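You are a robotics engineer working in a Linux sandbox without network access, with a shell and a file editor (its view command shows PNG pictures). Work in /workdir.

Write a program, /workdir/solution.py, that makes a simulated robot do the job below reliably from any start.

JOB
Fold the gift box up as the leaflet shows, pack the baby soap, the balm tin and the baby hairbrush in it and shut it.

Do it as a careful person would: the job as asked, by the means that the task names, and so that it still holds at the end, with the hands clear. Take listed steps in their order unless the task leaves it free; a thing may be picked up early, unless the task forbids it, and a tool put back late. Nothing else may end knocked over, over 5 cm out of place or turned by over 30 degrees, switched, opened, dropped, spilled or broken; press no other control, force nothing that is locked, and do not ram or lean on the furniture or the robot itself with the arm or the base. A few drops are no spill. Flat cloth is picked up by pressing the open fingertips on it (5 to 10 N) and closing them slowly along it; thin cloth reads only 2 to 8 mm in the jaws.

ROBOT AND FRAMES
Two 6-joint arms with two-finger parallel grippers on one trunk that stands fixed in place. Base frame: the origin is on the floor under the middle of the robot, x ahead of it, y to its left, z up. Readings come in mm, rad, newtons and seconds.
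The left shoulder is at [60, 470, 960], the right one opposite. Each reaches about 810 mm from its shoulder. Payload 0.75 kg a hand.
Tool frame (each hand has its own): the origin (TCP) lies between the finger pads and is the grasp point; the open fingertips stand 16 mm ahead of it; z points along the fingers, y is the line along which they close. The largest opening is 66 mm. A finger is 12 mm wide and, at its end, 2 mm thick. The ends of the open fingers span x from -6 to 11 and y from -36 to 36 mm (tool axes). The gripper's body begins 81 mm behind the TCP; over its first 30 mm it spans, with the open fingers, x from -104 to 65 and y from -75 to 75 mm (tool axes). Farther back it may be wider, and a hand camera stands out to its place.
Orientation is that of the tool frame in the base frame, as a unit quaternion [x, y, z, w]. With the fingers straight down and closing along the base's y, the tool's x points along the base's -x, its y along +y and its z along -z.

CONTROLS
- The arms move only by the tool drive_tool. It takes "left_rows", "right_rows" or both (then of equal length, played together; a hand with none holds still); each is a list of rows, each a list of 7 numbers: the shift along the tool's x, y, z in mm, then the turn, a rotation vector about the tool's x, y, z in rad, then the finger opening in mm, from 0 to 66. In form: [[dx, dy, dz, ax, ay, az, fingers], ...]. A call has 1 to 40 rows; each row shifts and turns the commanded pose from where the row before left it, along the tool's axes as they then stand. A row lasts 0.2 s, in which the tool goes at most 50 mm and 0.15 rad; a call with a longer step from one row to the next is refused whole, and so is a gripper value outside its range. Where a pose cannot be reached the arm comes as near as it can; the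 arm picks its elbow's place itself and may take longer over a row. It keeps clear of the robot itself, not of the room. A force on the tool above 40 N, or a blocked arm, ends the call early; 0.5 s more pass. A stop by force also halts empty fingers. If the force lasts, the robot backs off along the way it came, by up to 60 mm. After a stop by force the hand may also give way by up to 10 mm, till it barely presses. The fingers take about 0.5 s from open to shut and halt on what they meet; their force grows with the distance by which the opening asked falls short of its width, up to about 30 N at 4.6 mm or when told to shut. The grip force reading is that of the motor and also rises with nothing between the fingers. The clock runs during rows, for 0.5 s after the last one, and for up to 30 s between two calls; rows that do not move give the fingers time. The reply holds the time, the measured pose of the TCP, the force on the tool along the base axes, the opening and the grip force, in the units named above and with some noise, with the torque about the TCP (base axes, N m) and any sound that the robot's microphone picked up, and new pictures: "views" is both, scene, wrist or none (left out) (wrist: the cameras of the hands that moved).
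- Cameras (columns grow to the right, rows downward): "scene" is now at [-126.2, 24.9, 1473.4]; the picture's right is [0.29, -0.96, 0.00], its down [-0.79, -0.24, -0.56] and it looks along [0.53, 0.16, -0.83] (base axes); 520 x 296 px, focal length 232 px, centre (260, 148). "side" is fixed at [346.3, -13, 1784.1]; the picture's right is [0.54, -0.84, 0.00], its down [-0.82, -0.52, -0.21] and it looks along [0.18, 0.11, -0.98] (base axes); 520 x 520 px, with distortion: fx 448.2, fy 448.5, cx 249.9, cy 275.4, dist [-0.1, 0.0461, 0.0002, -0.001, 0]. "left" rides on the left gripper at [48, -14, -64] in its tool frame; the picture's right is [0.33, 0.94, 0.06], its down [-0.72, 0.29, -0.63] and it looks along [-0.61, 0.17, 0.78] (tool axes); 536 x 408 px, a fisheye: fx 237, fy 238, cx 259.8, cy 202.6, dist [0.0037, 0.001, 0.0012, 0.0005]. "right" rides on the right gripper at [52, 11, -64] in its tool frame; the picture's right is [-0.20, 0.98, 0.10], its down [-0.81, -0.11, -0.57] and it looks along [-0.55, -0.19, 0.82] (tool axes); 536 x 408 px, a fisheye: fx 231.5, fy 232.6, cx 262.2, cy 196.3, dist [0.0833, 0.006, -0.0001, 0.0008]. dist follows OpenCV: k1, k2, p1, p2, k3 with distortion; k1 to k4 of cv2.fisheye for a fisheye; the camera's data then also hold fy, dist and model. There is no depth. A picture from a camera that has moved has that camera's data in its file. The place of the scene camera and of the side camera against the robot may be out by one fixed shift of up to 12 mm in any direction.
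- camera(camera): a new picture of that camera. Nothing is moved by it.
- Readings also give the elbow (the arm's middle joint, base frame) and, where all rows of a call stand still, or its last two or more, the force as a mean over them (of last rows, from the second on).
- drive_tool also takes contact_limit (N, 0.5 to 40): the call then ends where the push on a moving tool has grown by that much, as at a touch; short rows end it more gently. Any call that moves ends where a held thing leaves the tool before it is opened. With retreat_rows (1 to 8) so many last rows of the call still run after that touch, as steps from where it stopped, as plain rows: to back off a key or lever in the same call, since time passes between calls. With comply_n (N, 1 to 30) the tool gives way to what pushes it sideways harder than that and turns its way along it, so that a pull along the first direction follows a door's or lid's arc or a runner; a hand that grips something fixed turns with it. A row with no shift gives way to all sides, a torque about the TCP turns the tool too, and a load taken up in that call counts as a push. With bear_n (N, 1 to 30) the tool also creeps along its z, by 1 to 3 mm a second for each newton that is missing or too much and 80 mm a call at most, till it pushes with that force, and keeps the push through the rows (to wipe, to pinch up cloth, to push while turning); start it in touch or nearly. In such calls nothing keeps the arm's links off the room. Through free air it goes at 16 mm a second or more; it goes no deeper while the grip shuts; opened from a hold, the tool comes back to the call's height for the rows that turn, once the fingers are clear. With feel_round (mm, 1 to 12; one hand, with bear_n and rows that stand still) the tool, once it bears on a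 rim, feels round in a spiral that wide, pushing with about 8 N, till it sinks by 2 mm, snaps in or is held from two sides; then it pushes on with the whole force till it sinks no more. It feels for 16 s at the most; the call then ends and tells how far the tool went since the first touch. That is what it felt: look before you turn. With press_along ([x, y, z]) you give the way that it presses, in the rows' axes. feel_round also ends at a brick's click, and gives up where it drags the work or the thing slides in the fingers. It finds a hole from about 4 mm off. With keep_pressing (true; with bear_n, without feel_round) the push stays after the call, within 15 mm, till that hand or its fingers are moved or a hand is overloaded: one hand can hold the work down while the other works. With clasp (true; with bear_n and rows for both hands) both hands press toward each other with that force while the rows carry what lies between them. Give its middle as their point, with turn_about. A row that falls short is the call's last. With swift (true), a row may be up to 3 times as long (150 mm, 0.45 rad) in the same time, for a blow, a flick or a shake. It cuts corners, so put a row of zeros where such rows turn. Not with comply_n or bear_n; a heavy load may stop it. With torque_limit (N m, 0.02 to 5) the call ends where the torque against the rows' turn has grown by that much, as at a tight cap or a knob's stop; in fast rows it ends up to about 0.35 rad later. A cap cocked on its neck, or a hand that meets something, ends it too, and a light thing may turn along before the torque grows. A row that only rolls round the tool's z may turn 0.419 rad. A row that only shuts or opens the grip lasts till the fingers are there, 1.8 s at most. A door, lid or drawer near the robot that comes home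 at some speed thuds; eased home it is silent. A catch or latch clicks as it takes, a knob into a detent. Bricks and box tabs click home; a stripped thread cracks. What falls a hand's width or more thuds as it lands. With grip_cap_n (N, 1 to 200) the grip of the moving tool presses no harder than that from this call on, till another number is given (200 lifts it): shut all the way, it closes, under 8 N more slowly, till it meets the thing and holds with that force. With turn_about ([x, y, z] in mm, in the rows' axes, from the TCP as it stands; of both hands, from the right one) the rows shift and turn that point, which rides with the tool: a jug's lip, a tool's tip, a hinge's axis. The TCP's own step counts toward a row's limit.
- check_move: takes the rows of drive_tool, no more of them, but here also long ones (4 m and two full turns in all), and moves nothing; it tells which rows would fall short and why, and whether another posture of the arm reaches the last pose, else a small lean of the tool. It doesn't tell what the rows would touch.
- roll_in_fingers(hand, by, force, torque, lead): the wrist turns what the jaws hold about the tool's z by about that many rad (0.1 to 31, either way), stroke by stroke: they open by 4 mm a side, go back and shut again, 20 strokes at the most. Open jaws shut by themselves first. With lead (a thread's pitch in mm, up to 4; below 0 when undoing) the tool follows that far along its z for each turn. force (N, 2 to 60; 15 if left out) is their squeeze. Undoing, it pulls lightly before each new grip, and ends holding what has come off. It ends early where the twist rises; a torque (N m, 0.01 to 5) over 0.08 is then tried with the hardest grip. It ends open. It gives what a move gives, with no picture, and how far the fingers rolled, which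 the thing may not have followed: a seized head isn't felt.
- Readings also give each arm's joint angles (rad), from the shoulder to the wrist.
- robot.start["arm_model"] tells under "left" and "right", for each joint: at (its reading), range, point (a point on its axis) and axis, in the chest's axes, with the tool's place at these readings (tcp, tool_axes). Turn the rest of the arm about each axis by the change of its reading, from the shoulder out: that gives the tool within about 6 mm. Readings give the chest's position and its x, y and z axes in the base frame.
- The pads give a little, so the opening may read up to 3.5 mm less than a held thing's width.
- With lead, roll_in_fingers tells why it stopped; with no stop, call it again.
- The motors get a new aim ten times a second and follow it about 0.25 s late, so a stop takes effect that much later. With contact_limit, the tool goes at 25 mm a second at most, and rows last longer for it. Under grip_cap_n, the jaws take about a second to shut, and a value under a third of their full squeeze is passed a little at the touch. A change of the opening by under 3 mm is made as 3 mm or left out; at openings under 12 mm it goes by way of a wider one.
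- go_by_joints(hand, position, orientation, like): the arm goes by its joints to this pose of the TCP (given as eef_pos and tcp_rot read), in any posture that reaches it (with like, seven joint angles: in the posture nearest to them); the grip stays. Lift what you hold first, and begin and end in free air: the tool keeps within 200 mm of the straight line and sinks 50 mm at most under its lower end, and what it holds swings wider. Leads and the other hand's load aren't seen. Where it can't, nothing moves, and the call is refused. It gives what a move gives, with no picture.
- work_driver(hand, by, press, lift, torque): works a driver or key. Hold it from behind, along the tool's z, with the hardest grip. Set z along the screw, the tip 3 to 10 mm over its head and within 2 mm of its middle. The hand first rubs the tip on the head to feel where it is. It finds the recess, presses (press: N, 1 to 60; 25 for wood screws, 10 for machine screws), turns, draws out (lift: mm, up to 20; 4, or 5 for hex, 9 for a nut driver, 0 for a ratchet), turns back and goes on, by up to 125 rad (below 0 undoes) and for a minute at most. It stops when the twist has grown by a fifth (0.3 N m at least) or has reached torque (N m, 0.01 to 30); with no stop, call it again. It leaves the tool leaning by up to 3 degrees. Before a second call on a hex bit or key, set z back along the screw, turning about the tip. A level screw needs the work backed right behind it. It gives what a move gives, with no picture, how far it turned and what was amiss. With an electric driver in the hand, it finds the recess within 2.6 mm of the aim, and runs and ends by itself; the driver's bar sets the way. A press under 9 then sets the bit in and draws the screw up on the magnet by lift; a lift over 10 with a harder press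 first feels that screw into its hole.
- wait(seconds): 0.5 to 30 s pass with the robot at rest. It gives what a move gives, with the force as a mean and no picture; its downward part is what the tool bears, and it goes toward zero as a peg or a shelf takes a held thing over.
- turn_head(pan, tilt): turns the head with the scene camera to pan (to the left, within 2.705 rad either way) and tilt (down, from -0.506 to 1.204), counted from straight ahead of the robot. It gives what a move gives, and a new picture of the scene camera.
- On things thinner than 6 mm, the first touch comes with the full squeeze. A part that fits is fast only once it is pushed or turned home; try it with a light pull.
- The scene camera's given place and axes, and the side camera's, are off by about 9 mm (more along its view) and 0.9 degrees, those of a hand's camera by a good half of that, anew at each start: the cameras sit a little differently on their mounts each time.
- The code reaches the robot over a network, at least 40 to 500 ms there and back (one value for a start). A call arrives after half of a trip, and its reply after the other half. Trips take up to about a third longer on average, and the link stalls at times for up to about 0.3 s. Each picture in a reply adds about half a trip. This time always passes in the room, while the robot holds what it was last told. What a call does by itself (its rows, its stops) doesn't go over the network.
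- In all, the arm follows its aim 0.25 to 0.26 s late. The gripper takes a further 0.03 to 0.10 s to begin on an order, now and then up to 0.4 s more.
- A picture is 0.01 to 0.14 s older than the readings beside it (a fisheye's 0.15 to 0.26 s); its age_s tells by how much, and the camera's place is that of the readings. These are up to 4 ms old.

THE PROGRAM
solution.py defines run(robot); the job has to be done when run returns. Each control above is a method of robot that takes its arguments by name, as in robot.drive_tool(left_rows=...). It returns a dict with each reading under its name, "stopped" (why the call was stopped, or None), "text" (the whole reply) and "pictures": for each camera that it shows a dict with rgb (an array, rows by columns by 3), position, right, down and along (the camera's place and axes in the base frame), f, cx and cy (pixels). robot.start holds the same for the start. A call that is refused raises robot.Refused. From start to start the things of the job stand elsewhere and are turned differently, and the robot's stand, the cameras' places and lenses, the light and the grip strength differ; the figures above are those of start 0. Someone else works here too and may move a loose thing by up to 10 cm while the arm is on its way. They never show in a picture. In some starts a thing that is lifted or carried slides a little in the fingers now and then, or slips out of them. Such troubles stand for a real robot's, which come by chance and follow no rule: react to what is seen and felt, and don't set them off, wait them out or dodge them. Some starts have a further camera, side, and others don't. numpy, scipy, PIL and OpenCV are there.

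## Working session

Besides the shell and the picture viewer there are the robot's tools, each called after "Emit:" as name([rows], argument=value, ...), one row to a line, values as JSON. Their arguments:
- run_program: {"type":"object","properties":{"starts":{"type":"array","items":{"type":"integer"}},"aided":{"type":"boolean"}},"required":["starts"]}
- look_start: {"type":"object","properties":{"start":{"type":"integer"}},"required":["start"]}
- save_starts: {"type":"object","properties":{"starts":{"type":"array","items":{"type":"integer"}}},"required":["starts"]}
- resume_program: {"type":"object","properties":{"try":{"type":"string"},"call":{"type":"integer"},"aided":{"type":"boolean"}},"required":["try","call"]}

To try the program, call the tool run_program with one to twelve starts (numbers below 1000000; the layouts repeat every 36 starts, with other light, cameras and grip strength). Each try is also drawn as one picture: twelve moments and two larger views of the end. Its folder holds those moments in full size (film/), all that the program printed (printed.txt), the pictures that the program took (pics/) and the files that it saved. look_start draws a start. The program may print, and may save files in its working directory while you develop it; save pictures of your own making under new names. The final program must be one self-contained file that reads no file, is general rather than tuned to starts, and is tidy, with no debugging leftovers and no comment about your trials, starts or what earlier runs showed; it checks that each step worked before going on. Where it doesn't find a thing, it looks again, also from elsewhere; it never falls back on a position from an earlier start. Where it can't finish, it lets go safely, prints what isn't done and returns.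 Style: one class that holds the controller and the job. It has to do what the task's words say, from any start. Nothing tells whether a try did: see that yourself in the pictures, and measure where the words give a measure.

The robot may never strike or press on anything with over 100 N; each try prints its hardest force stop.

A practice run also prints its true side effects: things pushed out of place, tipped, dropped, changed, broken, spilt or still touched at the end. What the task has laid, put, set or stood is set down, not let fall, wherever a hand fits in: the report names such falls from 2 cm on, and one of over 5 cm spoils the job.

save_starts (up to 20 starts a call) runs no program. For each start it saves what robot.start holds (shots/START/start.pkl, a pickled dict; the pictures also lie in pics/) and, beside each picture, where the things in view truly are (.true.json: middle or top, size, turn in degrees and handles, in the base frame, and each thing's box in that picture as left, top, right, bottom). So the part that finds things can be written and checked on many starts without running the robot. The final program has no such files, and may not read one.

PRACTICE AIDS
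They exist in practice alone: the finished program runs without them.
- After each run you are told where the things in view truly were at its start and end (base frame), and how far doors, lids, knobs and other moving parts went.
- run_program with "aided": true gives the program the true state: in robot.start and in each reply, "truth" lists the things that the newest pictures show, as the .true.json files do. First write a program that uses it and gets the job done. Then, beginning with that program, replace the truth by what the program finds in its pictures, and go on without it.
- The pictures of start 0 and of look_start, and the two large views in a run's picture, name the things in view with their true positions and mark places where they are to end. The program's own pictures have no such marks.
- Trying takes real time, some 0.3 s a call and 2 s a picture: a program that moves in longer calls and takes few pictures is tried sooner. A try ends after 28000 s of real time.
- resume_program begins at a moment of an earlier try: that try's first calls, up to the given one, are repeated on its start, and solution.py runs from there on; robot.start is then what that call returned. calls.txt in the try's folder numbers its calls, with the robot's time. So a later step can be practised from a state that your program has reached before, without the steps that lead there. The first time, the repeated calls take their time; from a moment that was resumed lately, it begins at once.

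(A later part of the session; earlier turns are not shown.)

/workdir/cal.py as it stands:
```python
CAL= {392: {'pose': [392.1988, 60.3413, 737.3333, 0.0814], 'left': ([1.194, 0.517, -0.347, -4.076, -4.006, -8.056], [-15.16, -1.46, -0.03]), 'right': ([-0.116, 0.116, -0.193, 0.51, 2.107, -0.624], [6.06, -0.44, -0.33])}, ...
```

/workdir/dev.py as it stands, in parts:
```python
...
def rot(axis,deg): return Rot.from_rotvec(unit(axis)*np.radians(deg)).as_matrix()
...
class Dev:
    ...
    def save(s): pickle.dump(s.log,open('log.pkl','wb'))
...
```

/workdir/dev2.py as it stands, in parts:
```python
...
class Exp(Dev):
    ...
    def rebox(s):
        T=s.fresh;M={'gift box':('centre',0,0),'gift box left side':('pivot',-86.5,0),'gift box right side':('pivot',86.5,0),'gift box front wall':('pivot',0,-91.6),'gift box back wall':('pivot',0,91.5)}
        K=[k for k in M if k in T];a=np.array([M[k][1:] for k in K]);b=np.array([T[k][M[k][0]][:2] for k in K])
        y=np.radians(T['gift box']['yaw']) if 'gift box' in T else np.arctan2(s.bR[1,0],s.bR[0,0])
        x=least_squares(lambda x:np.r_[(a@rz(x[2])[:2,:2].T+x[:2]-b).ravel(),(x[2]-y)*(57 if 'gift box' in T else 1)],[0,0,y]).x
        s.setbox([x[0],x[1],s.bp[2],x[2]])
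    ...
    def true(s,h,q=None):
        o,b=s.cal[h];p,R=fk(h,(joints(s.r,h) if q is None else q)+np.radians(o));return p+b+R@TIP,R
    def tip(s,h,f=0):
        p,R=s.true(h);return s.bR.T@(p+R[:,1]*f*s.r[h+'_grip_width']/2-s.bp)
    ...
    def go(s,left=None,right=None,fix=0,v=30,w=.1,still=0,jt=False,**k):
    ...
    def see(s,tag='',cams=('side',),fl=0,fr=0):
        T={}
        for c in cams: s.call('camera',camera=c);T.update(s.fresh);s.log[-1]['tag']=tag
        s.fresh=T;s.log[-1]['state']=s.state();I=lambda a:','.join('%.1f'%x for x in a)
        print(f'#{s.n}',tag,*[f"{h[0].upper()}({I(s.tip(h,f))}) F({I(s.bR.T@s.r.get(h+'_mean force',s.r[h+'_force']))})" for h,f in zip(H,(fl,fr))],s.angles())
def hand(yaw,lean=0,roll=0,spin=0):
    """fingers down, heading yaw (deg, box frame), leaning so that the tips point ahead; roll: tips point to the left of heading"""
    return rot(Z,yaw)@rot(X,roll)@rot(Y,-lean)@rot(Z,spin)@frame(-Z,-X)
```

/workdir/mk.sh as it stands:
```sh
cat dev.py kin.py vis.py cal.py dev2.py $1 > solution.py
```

View /workdir/tmp/a.png

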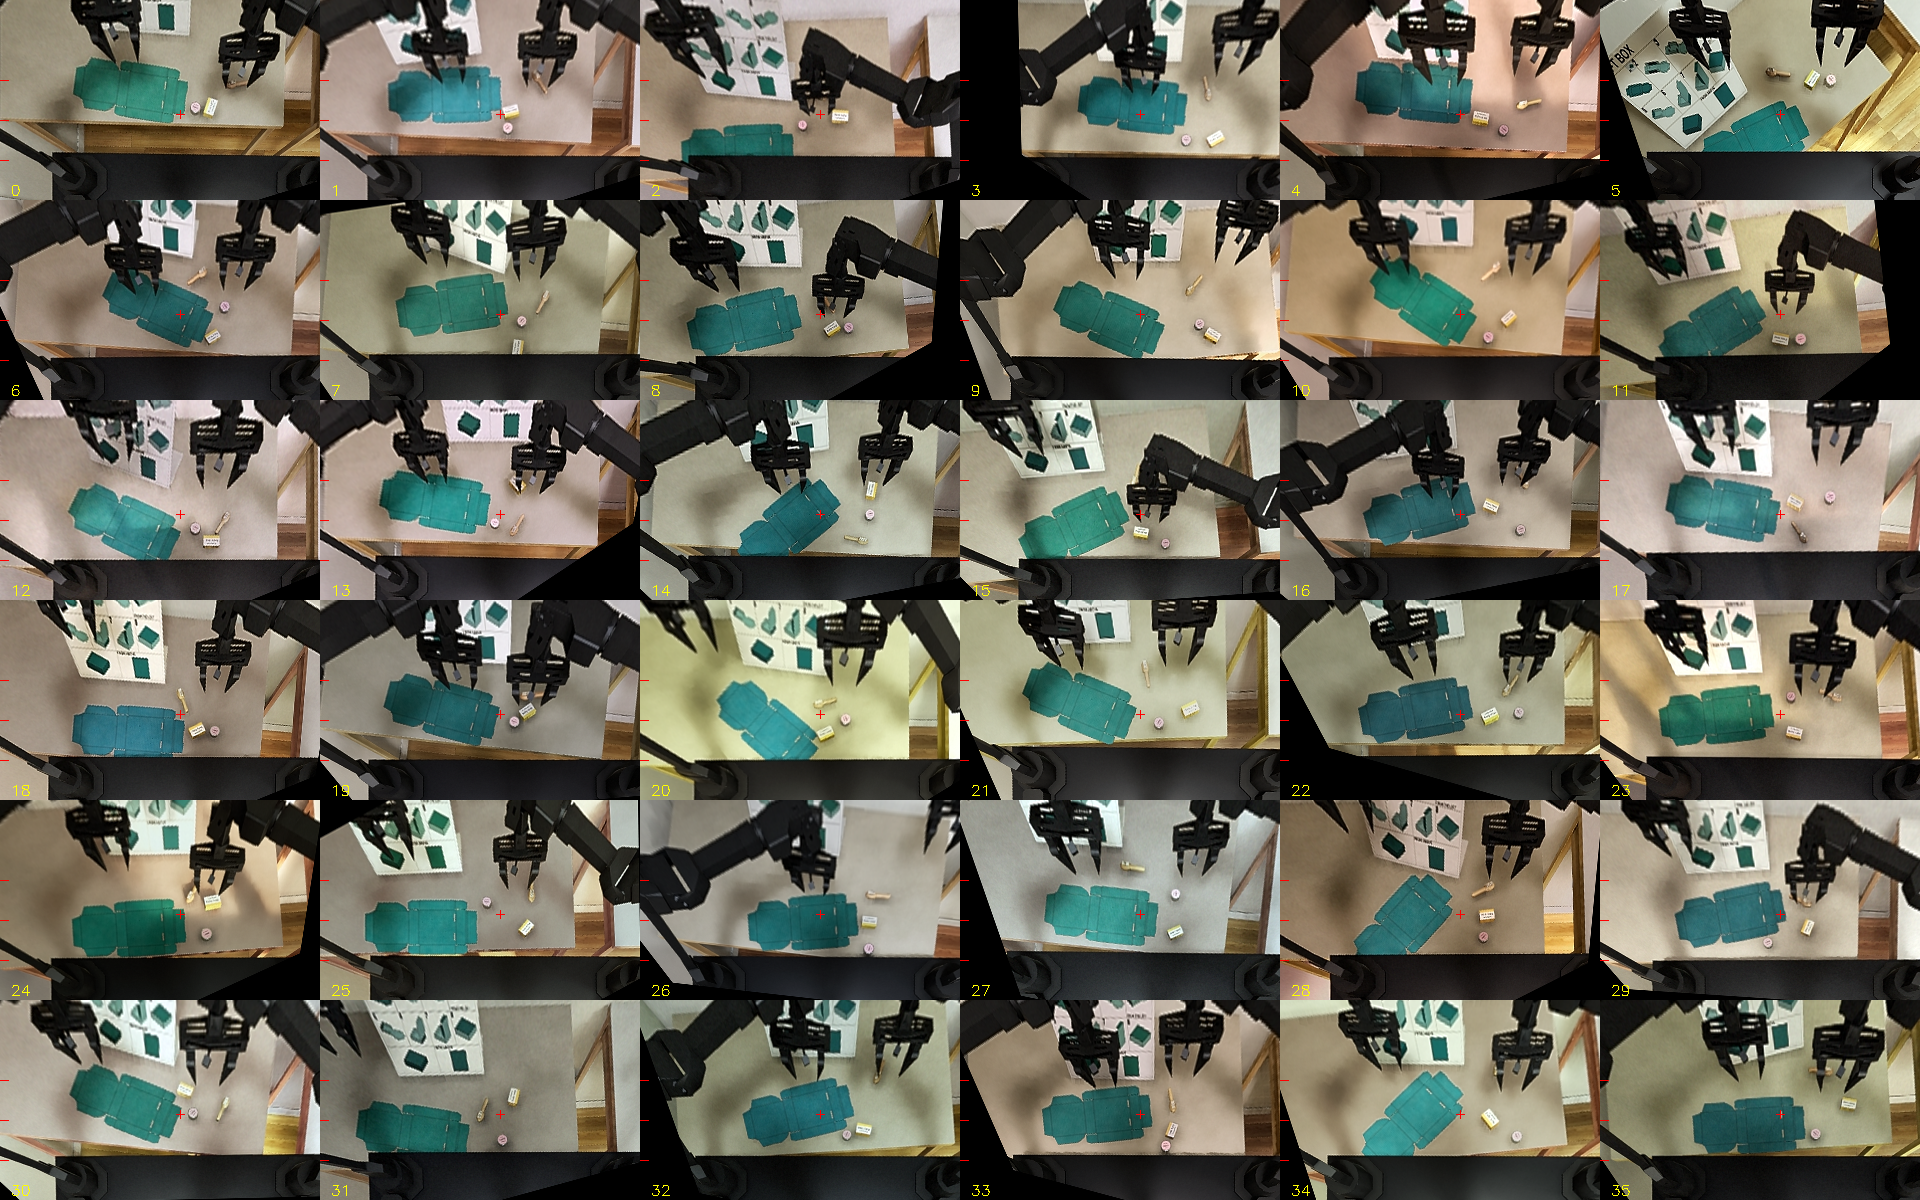

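```bash
cd /workdir && cat > e11.py <<'EOF'
def run(robot):
    d=Exp(robot,440)
    try:
        RR=hand(90,30);RL=hand(-40,10);P=[0,0,-7]
        d.go(left=([0,116,120],RL,0),right=([0,-116,150],RR,0),jt=True)
        d.go(left=([0,116,10],RL,0),fix=2)
        d.go(left=([0,116,2],RL,0,0,P),v=4,still=2);d.see('down')
        for y in (136,176,216):
            d.go(left=([0,y,2],RL,0,0,P),v=8,still=2);d.see('drag')
        d.go(left=([0,216,20],RL,0));d.see('up');d.rebox()
        RR=hand(90,40)
        d.go(left=([0,116,10],RL,0),right=([0,-116,12],RR,0),fix=2)
        d.go(left=([0,116,2],RL,0,0,P),right=([0,-116,4],RR,0,0,P),v=4,still=2);d.see('down')
        for a in (10,20,30):
            d.go(left=(rot(Z,a)@[0,116,2],RL,0,0,P),right=(rot(Z,a)@[0,-116,4],RR,0,0,P),v=8,still=2);d.see('turn')
        d.rebox()
        d.go(left=([0,116,30],RL,0),right=([0,-116,30],RR,0));d.see('up');d.rebox()
        d.go(right=([0,-170,100],RR,0))
        for p,g in (([0,116],66),([-112,117],45)):
            d.go(left=([*p,10],hand(0),g),fix=2)
            d.go(left=([*p,1],hand(0),g,0,P),v=4,still=2);d.see('down')
            d.go(left=([*p,1],hand(-20),g,0,P),w=.05,still=2);d.see('twist')
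            d.go(left=([*p,30],hand(-20),g));d.see('up');d.rebox()
    finally: d.save()
EOF
sh mk.sh e11.py
```

```text
(no output)
```

Emit:
run_program(starts=[6], aided=true)

```text
start 6: the program ran to its end; ended at 52 s after 42 calls; force stops 0; side effects: none; picture: runs/017_start6/film.png
truly, at the start (base frame, mm): gift box middle [440.0, 76.0, 746.0], turned -24.0 degrees; baby soap middle [308.0, -125.0, 756.0], turned 122.0 degrees; gift box inside top [441.0, 77.0, 747.0], turned -24.0 degrees; balm tin middle [457.0, -188.0, 755.0], turned 37.0 degrees; baby hairbrush middle [615.0, -53.0, 754.0], turned -53.0 degrees; gift box left side middle [339.0, 122.0, 746.0], turned to 0.0 degrees (shut 90.0, open 0.0); gift box left back ear middle [386.0, 227.0, 746.0], turned to 0.0 degrees (shut 90.0, open 0.0); gift box left front ear middle [290.0, 15.0, 746.0], turned to -0.0 degrees (shut 90.0, open 0.0); gift box inner wall middle [369.0, -80.0, 746.0], turned to 0.0 degrees (shut 90.0, open 0.0); gift box wall top middle [380.0, -55.0, 746.0], turned to -0.0 degrees (shut 90.0, open 0.0); gift box back wall middle [488.0, 182.0, 746.0], turned to -0.0 degrees (shut 90.0, open 0.0); gift box front wall middle [392.0, -30.0, 746.0], turned to -0.0 degrees (shut 90.0, open 0.0); gift box right front ear middle [493.0, -77.0, 746.0], turned to -0.0 degrees (shut 90.0, open 0.0); gift box left lid wing middle [443.0, 328.0, 746.0], turned to 0.0 degrees (shut 90.0, open 0.0); gift box right side middle [541.0, 30.0, 746.0], turned to 0.0 degrees (shut 90.0, open 0.0); gift box lid middle [533.0, 283.0, 746.0], turned to 0.0 degrees (shut 90.0, open 0.0)
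truly, at the end (base frame, mm): gift box middle [467.0, 118.0, 746.0], turned -20.0 degrees; baby soap middle [308.0, -125.0, 756.0], turned 122.0 degrees; gift box inside top [468.0, 120.0, 747.0], turned -20.0 degrees; balm tin middle [457.0, -188.0, 755.0], turned 37.0 degrees; baby hairbrush middle [616.0, -54.0, 754.0], turned -54.0 degrees; gift box left back ear middle [404.0, 265.0, 746.0], turned to -0.0 degrees (shut 90.0, open 0.0); gift box inner wall middle [407.0, -43.0, 746.0], turned to -0.0 degrees (shut 90.0, open 0.0); gift box wall top middle [417.0, -17.0, 746.0], turned to 0.1 degrees (shut 90.0, open 0.0); gift box front wall middle [427.0, 9.0, 746.0], turned to -0.0 degrees (shut 90.0, open 0.0); gift box back wall middle [508.0, 227.0, 746.0], turned to -0.0 degrees (shut 90.0, open 0.0); gift box left lid wing middle [453.0, 369.0, 746.0], turned to 0.1 degrees (shut 90.0, open 0.0); gift box left side middle [363.0, 157.0, 746.0], turned to -0.0 degrees (shut 90.0, open 0.0); gift box right front ear middle [530.0, -31.0, 746.0], turned to 0.0 degrees (shut 90.0, open 0.0); gift box lid middle [546.0, 331.0, 746.0], turned to 0.0 degrees (shut 90.0, open 0.0); gift box left front ear middle [322.0, 47.0, 746.0], turned to 0.0 degrees (shut 90.0, open 0.0); gift box right side middle [571.0, 79.0, 746.0], turned to 0.0 degrees (shut 90.0, open 0.0)
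truly, parts that move: gift box left side turns from 90 (shut) to 0 (open) degrees: 0 at the start, 0 to 0 on the way, -0 at the end; gift box left back ear turns from 90 (shut) to 0 (open) degrees: 0 at the start, -0.1 to 0 on the way, -0 at the end; gift box left front ear turns from 90 (shut) to 0 (open) degrees: -0 at the start, -0 to -0 on the way, 0 at the end; gift box inner wall turns from 90 (shut) to 0 (open) degrees: 0 at the start, 0 to 0 on the way, -0 at the end; gift box wall top turns from 90 (shut) to 0 (open) degrees: -0 at the start, -0 to 0.1 on the way, 0.1 at the end; gift box back wall turns from 90 (shut) to 0 (open) degrees: -0 at the start, -0 to -0 on the way, -0 at the end; gift box front wall turns from 90 (shut) to 0 (open) degrees: -0 at the start, -0 to -0 on the way, -0 at the end; gift box right front ear turns from 90 (shut) to 0 (open) degrees: -0 at the start, -0 to -0 on the way, 0 at the end
#5 down L(-2.3,116.2,2.3) F(-4.7,1.6,12.4) R(-0.4,-116.0,147.4) F(-0.1,-0.4,0.8)  box=[440.0, 76.0, 746.0] -24.0 t0
#7 drag L(-2.0,120.7,2.4) F(2.2,-3.4,5.1) R(-0.4,-116.0,147.4) F(0.4,-0.3,0.6)  box=[442.0, 79.0, 746.0] -24.0 t0
#9 drag L(-1.4,167.7,2.0) F(2.0,-1.0,1.7) R(-0.4,-116.0,147.4) F(-0.3,0.2,0.7)  box=[455.0, 106.0, 746.0] -25.0 t0
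#11 drag L(-0.2,196.0,2.3) F(-5.1,-3.5,10.2) R(-0.4,-116.0,147.4) F(0.0,-0.3,1.0)  box=[460.0, 117.0, 746.0] -25.0 t0
#13 up L(-1.6,214.5,17.3) F(0.3,0.3,-1.6) R(-0.4,-116.0,147.4) F(0.7,0.3,1.2)  box=[462.0, 120.0, 746.0] -25.0 t0
#17 down L(-2.3,114.0,1.3) F(-3.3,0.4,12.7) R(-0.1,-115.2,4.5) F(-2.3,-8.5,14.4)  box=[462.0, 121.0, 746.0] -25.0 t0
#19 turn L(-18.3,115.6,1.8) F(5.7,0.4,3.9) R(2.1,-110.8,4.8) F(-4.6,-6.1,13.3)  box=[461.0, 125.0, 746.0] -23.0 t0
#21 turn L(-37.5,113.3,1.7) F(5.1,1.3,4.0) R(12.0,-104.0,4.8) F(-6.2,-5.4,13.3)  box=[464.0, 130.0, 746.0] -19.0 t0
#23 turn L(-55.2,105.2,2.4) F(4.9,1.8,3.8) R(32.2,-94.4,5.2) F(-6.0,-5.2,13.4)  box=[470.0, 132.0, 746.0] -15.0 t0
#25 up L(-0.7,115.2,28.2) F(-3.1,-0.1,0.0) R(-1.7,-117.6,23.2) F(2.0,3.6,-1.6)  box=[470.0, 129.0, 746.0] -14.0 t0
#30 down L(-1.7,114.3,1.5) F(-3.6,0.4,12.4) R(-1.4,-171.3,95.1) F(1.6,2.6,-1.5)  box=[470.0, 129.0, 746.0] -14.0 t0
#32 twist L(-2.6,114.8,1.5) F(-5.4,0.7,17.3) R(-1.4,-171.3,95.1) F(1.8,2.5,-1.6)  box=[476.0, 126.0, 746.0] -15.0 t0
#34 up L(-2.5,113.9,25.1) F(0.8,0.8,-1.7) R(-1.4,-171.3,95.1) F(1.3,2.4,-0.6)  box=[476.0, 126.0, 746.0] -15.0 t0
#38 down L(-115.1,117.7,1.1) F(-1.9,0.3,14.7) R(-6.1,-170.0,95.1) F(1.8,2.8,-1.4)  box=[476.0, 126.0, 746.0] -15.0 t0
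#40 twist L(-116.3,117.3,1.1) F(-6.1,1.0,18.6) R(-6.1,-170.0,95.1) F(1.7,2.4,-1.6)  box=[467.0, 118.0, 746.0] -20.0 t0
#42 up L(-111.8,118.9,30.1) F(0.2,-0.1,-1.7) R(-6.1,-170.0,95.1) F(1.6,2.9,-1.8)  box=[467.0, 118.0, 746.0] -20.0 t0
```

```bash
cd /workdir && cat >> dev2.py <<'EOF'
def key(robot):
    x=[t for t in robot.start['truth'] if t['name']=='gift box'][0]['centre'][0]
    return min(CAL,key=lambda k:abs(k-x))
EOF
cat > e12.py <<'EOF'
def run(robot):
    d=Exp(robot,key(robot));out=[]
    try:
        d.go(left=([0,0,120],hand(-40),0),jt=True)
        for R,g,F,v,z in ((hand(-40),0,7,2,1),(hand(-40),0,15,2,1),(hand(-40),0,15,8,1),(hand(-40),30,12,4,1),(hand(-40,20),0,12,4,3),(hand(-40,20,0,90),0,12,4,2)):
            s=''
            for a,b in ((0,60),(60,0)):
                d.go(left=([0,a,10],R,g));d.go(left=([0,a,z],R,g,0,[0,0,-F]),v=4,still=1);t0=d.true('left')[0];b0=d.bp.copy()
                d.go(left=([0,b,z],R,g,0,[0,np.sign(b-a)*F*.5,-F]),v=v,still=2,views='scene');d.rebox()
                s+=' %.0f/%.0f F%s'%(np.linalg.norm(d.bp-b0),np.linalg.norm(d.true('left')[0]-t0),d.bR.T@d.r['left_mean force'])
                d.go(left=(d.tip('left')+[0,0,15],R,g),views='scene');d.rebox()
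            print(g,F,v,z,s)
    finally: d.save()
EOF
sh mk.sh e12.py
```

```text
(no output)
```

Emit:
run_program(starts=[6,32], aided=true)

```text
start 6: the program ran to its end; ended at 124 s after 49 calls; force stops 0; side effects: the hand isn't clear of gift box; picture: runs/018_start6/film.png
truly, at the start (base frame, mm): gift box middle [440.0, 76.0, 746.0], turned -24.0 degrees; baby soap middle [308.0, -125.0, 756.0], turned 122.0 degrees; gift box inside top [441.0, 77.0, 747.0], turned -24.0 degrees; balm tin middle [457.0, -188.0, 755.0], turned 37.0 degrees; baby hairbrush middle [615.0, -53.0, 754.0], turned -53.0 degrees; gift box left side middle [339.0, 122.0, 746.0], turned to 0.0 degrees (shut 90.0, open 0.0); gift box left back ear middle [386.0, 227.0, 746.0], turned to 0.0 degrees (shut 90.0, open 0.0); gift box left front ear middle [290.0, 15.0, 746.0], turned to -0.0 degrees (shut 90.0, open 0.0); gift box inner wall middle [369.0, -80.0, 746.0], turned to 0.0 degrees (shut 90.0, open 0.0); gift box wall top middle [380.0, -55.0, 746.0], turned to -0.0 degrees (shut 90.0, open 0.0); gift box back wall middle [488.0, 182.0, 746.0], turned to -0.0 degrees (shut 90.0, open 0.0); gift box front wall middle [392.0, -30.0, 746.0], turned to -0.0 degrees (shut 90.0, open 0.0); gift box right front ear middle [493.0, -77.0, 746.0], turned to -0.0 degrees (shut 90.0, open 0.0); gift box left lid wing middle [443.0, 328.0, 746.0], turned to 0.0 degrees (shut 90.0, open 0.0); gift box right side middle [541.0, 30.0, 746.0], turned to 0.0 degrees (shut 90.0, open 0.0); gift box lid middle [533.0, 283.0, 746.0], turned to 0.0 degrees (shut 90.0, open 0.0)
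truly, at the end (base frame, mm): gift box middle [459.0, 60.0, 746.0], turned -27.0 degrees; baby soap middle [308.0, -125.0, 756.0], turned 123.0 degrees; gift box inside top [460.0, 61.0, 747.0], turned -27.0 degrees; balm tin middle [457.0, -188.0, 755.0], turned 37.0 degrees; baby hairbrush middle [619.0, -57.0, 754.0], turned -53.0 degrees; gift box back wall middle [512.0, 164.0, 746.0], turned to -0.0 degrees (shut 90.0, open 0.0); gift box left back ear middle [413.0, 213.0, 746.0], turned to 0.1 degrees (shut 90.0, open 0.0); gift box left side middle [360.0, 110.0, 746.0], turned to 0.1 degrees (shut 90.0, open 0.0); gift box right back ear middle [611.0, 113.0, 746.0], turned to 0.1 degrees (shut 90.0, open 0.0); gift box right side middle [558.0, 9.0, 746.0], turned to 0.1 degrees (shut 90.0, open 0.0); gift box lid middle [562.0, 262.0, 746.0], turned to 0.0 degrees (shut 90.0, open 0.0); gift box front wall middle [406.0, -44.0, 746.0], turned to 0.0 degrees (shut 90.0, open 0.0); gift box left lid wing middle [474.0, 311.0, 746.0], turned to 0.0 degrees (shut 90.0, open 0.0); gift box right lid wing middle [654.0, 219.0, 746.0], turned to 0.0 degrees (shut 90.0, open 0.0); gift box wall top middle [394.0, -69.0, 746.0], turned to 0.0 degrees (shut 90.0, open 0.0); gift box left front ear middle [307.0, 6.0, 746.0], turned to 0.0 degrees (shut 90.0, open 0.0)
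truly, parts that move: gift box left side turns from 90 (shut) to 0 (open) degrees: 0 at the start, 0 to 0.1 on the way, 0.1 at the end; gift box left back ear turns from 90 (shut) to 0 (open) degrees: 0 at the start, 0 to 0.1 on the way, 0.1 at the end; gift box left front ear turns from 90 (shut) to 0 (open) degrees: -0 at the start, -0 to -0 on the way, 0 at the end; gift box inner wall turns from 90 (shut) to 0 (open) degrees: 0 at the start, 0 to 0 on the way, 0 at the end; gift box wall top turns from 90 (shut) to 0 (open) degrees: -0 at the start, -0 to -0 on the way, 0 at the end; gift box back wall turns from 90 (shut) to 0 (open) degrees: -0 at the start, -0 to -0 on the way, -0 at the end; gift box front wall turns from 90 (shut) to 0 (open) degrees: -0 at the start, -0 to 0.2 on the way, 0 at the end; gift box right front ear turns from 90 (shut) to 0 (open) degrees: -0 at the start, -0 to 0.1 on the way, 0.1 at the end
0 7 2 1  53/57 F[ 2.7 -4.   6.9] 56/58 F[-3.5  5.1 10.2]
0 15 2 1  65/67 F[ 2.2 -6.3 12.8] 58/59 F[-3.1  8.5 18. ]
0 15 8 1  60/68 F[ 2.8 -6.4 12.2] 59/60 F[-2.7  8.3 18.3]
30 12 4 1  60/64 F[ 2.1 -5.2  9.6] 52/58 F[-3.6  6.5 14.2]
0 12 4 3  52/64 F[ 1.4 -4.8  9.5] 53/58 F[-1.6  6.4 14.5]
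0 12 4 2  54/66 F[ 1.5 -4.2  8.9] 55/59 F[-2.1  6.2 12.8]

start 32: the program ran to its end; ended at 130 s after 49 calls; force stops 0; side effects: the hand isn't clear of gift box; picture: runs/018_start32/film.png
truly, at the start (base frame, mm): gift box middle [457.0, 95.0, 740.0], turned 14.0 degrees; baby soap middle [346.0, -157.0, 750.0], turned 79.0 degrees; gift box inside top [457.0, 97.0, 741.0], turned 14.0 degrees; balm tin middle [319.0, -75.0, 748.0], turned 162.0 degrees; baby hairbrush middle [639.0, -236.0, 748.0], turned 158.0 degrees; gift box left side middle [349.0, 68.0, 740.0], turned to 0.0 degrees (shut 90.0, open 0.0); gift box left back ear middle [322.0, 181.0, 740.0], turned to 0.0 degrees (shut 90.0, open 0.0); gift box left front ear middle [378.0, -46.0, 740.0], turned to -0.0 degrees (shut 90.0, open 0.0); gift box inner wall middle [498.0, -72.0, 740.0], turned to 0.0 degrees (shut 90.0, open 0.0); gift box back wall middle [429.0, 208.0, 740.0], turned to -0.0 degrees (shut 90.0, open 0.0); gift box front wall middle [485.0, -18.0, 740.0], turned to -0.0 degrees (shut 90.0, open 0.0); gift box wall top middle [492.0, -45.0, 740.0], turned to -0.0 degrees (shut 90.0, open 0.0); gift box right side middle [565.0, 122.0, 740.0], turned to 0.0 degrees (shut 90.0, open 0.0); gift box left lid wing middle [304.0, 294.0, 740.0], turned to 0.0 degrees (shut 90.0, open 0.0); gift box lid middle [402.0, 315.0, 740.0], turned to 0.0 degrees (shut 90.0, open 0.0); gift box right back ear middle [537.0, 234.0, 740.0], turned to 0.0 degrees (shut 90.0, open 0.0)
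truly, at the end (base frame, mm): gift box middle [475.0, 88.0, 740.0], turned 12.0 degrees; baby soap middle [346.0, -157.0, 750.0], turned 79.0 degrees; gift box inside top [474.0, 90.0, 741.0], turned 12.0 degrees; balm tin middle [319.0, -75.0, 748.0], turned 162.0 degrees; baby hairbrush middle [639.0, -236.0, 748.0], turned 158.0 degrees; gift box back wall middle [450.0, 202.0, 740.0], turned to 0.0 degrees (shut 90.0, open 0.0); gift box left back ear middle [342.0, 178.0, 740.0], turned to 0.2 degrees (shut 90.0, open 0.0); gift box right back ear middle [559.0, 225.0, 740.0], turned to 0.2 degrees (shut 90.0, open 0.0); gift box left side middle [366.0, 65.0, 740.0], turned to 0.1 degrees (shut 90.0, open 0.0); gift box right side middle [583.0, 111.0, 740.0], turned to 0.1 degrees (shut 90.0, open 0.0); gift box lid middle [427.0, 310.0, 740.0], turned to -0.0 degrees (shut 90.0, open 0.0); gift box front wall middle [499.0, -26.0, 740.0], turned to 0.2 degrees (shut 90.0, open 0.0); gift box left lid wing middle [327.0, 292.0, 740.0], turned to 0.0 degrees (shut 90.0, open 0.0); gift box right lid wing middle [525.0, 335.0, 740.0], turned to 0.0 degrees (shut 90.0, open 0.0); gift box wall top middle [505.0, -53.0, 740.0], turned to -0.0 degrees (shut 90.0, open 0.0); gift box left front ear middle [391.0, -50.0, 740.0], turned to 0.1 degrees (shut 90.0, open 0.0)
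truly, parts that move: gift box left side turns from 90 (shut) to 0 (open) degrees: 0 at the start, 0 to 0.1 on the way, 0.1 at the end; gift box left back ear turns from 90 (shut) to 0 (open) degrees: 0 at the start, 0 to 0.2 on the way, 0.2 at the end; gift box left front ear turns from 90 (shut) to 0 (open) degrees: -0 at the start, -0 to 0.1 on the way, 0.1 at the end; gift box inner wall turns from 90 (shut) to 0 (open) degrees: 0 at the start, 0 to 0 on the way, -0 at the end; gift box back wall turns from 90 (shut) to 0 (open) degrees: -0 at the start, -0 to -0 on the way, 0 at the end; gift box front wall turns from 90 (shut) to 0 (open) degrees: -0 at the start, -0 to 0.2 on the way, 0.2 at the end; gift box wall top turns from 90 (shut) to 0 (open) degrees: -0 at the start, -0 to -0 on the way, -0 at the end; gift box right side turns from 90 (shut) to 0 (open) degrees: 0 at the start, 0 to 0.1 on the way, 0.1 at the end
0 7 2 1  51/56 F[ 0.9 -5.8  6.6] 60/61 F[-1.7  6.   9.1]
0 15 2 1  60/62 F[ 0.1 -7.7 13.3] 60/60 F[-1.1 10.3 20. ]
0 15 8 1  55/58 F[-0.  -8.1 13.5] 60/60 F[-1.  10.  19.4]
30 12 4 1  58/62 F[ 1.1 -7.2 11.3] 57/60 F[-0.8  8.3 15.9]
0 12 4 3  54/60 F[ 0.2 -6.2  9.8] 58/58 F[-1.   9.3 17.9]
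0 12 4 2  51/58 F[ 0.1 -6.6 10.8] 61/61 F[-0.1  8.  14.9]
```

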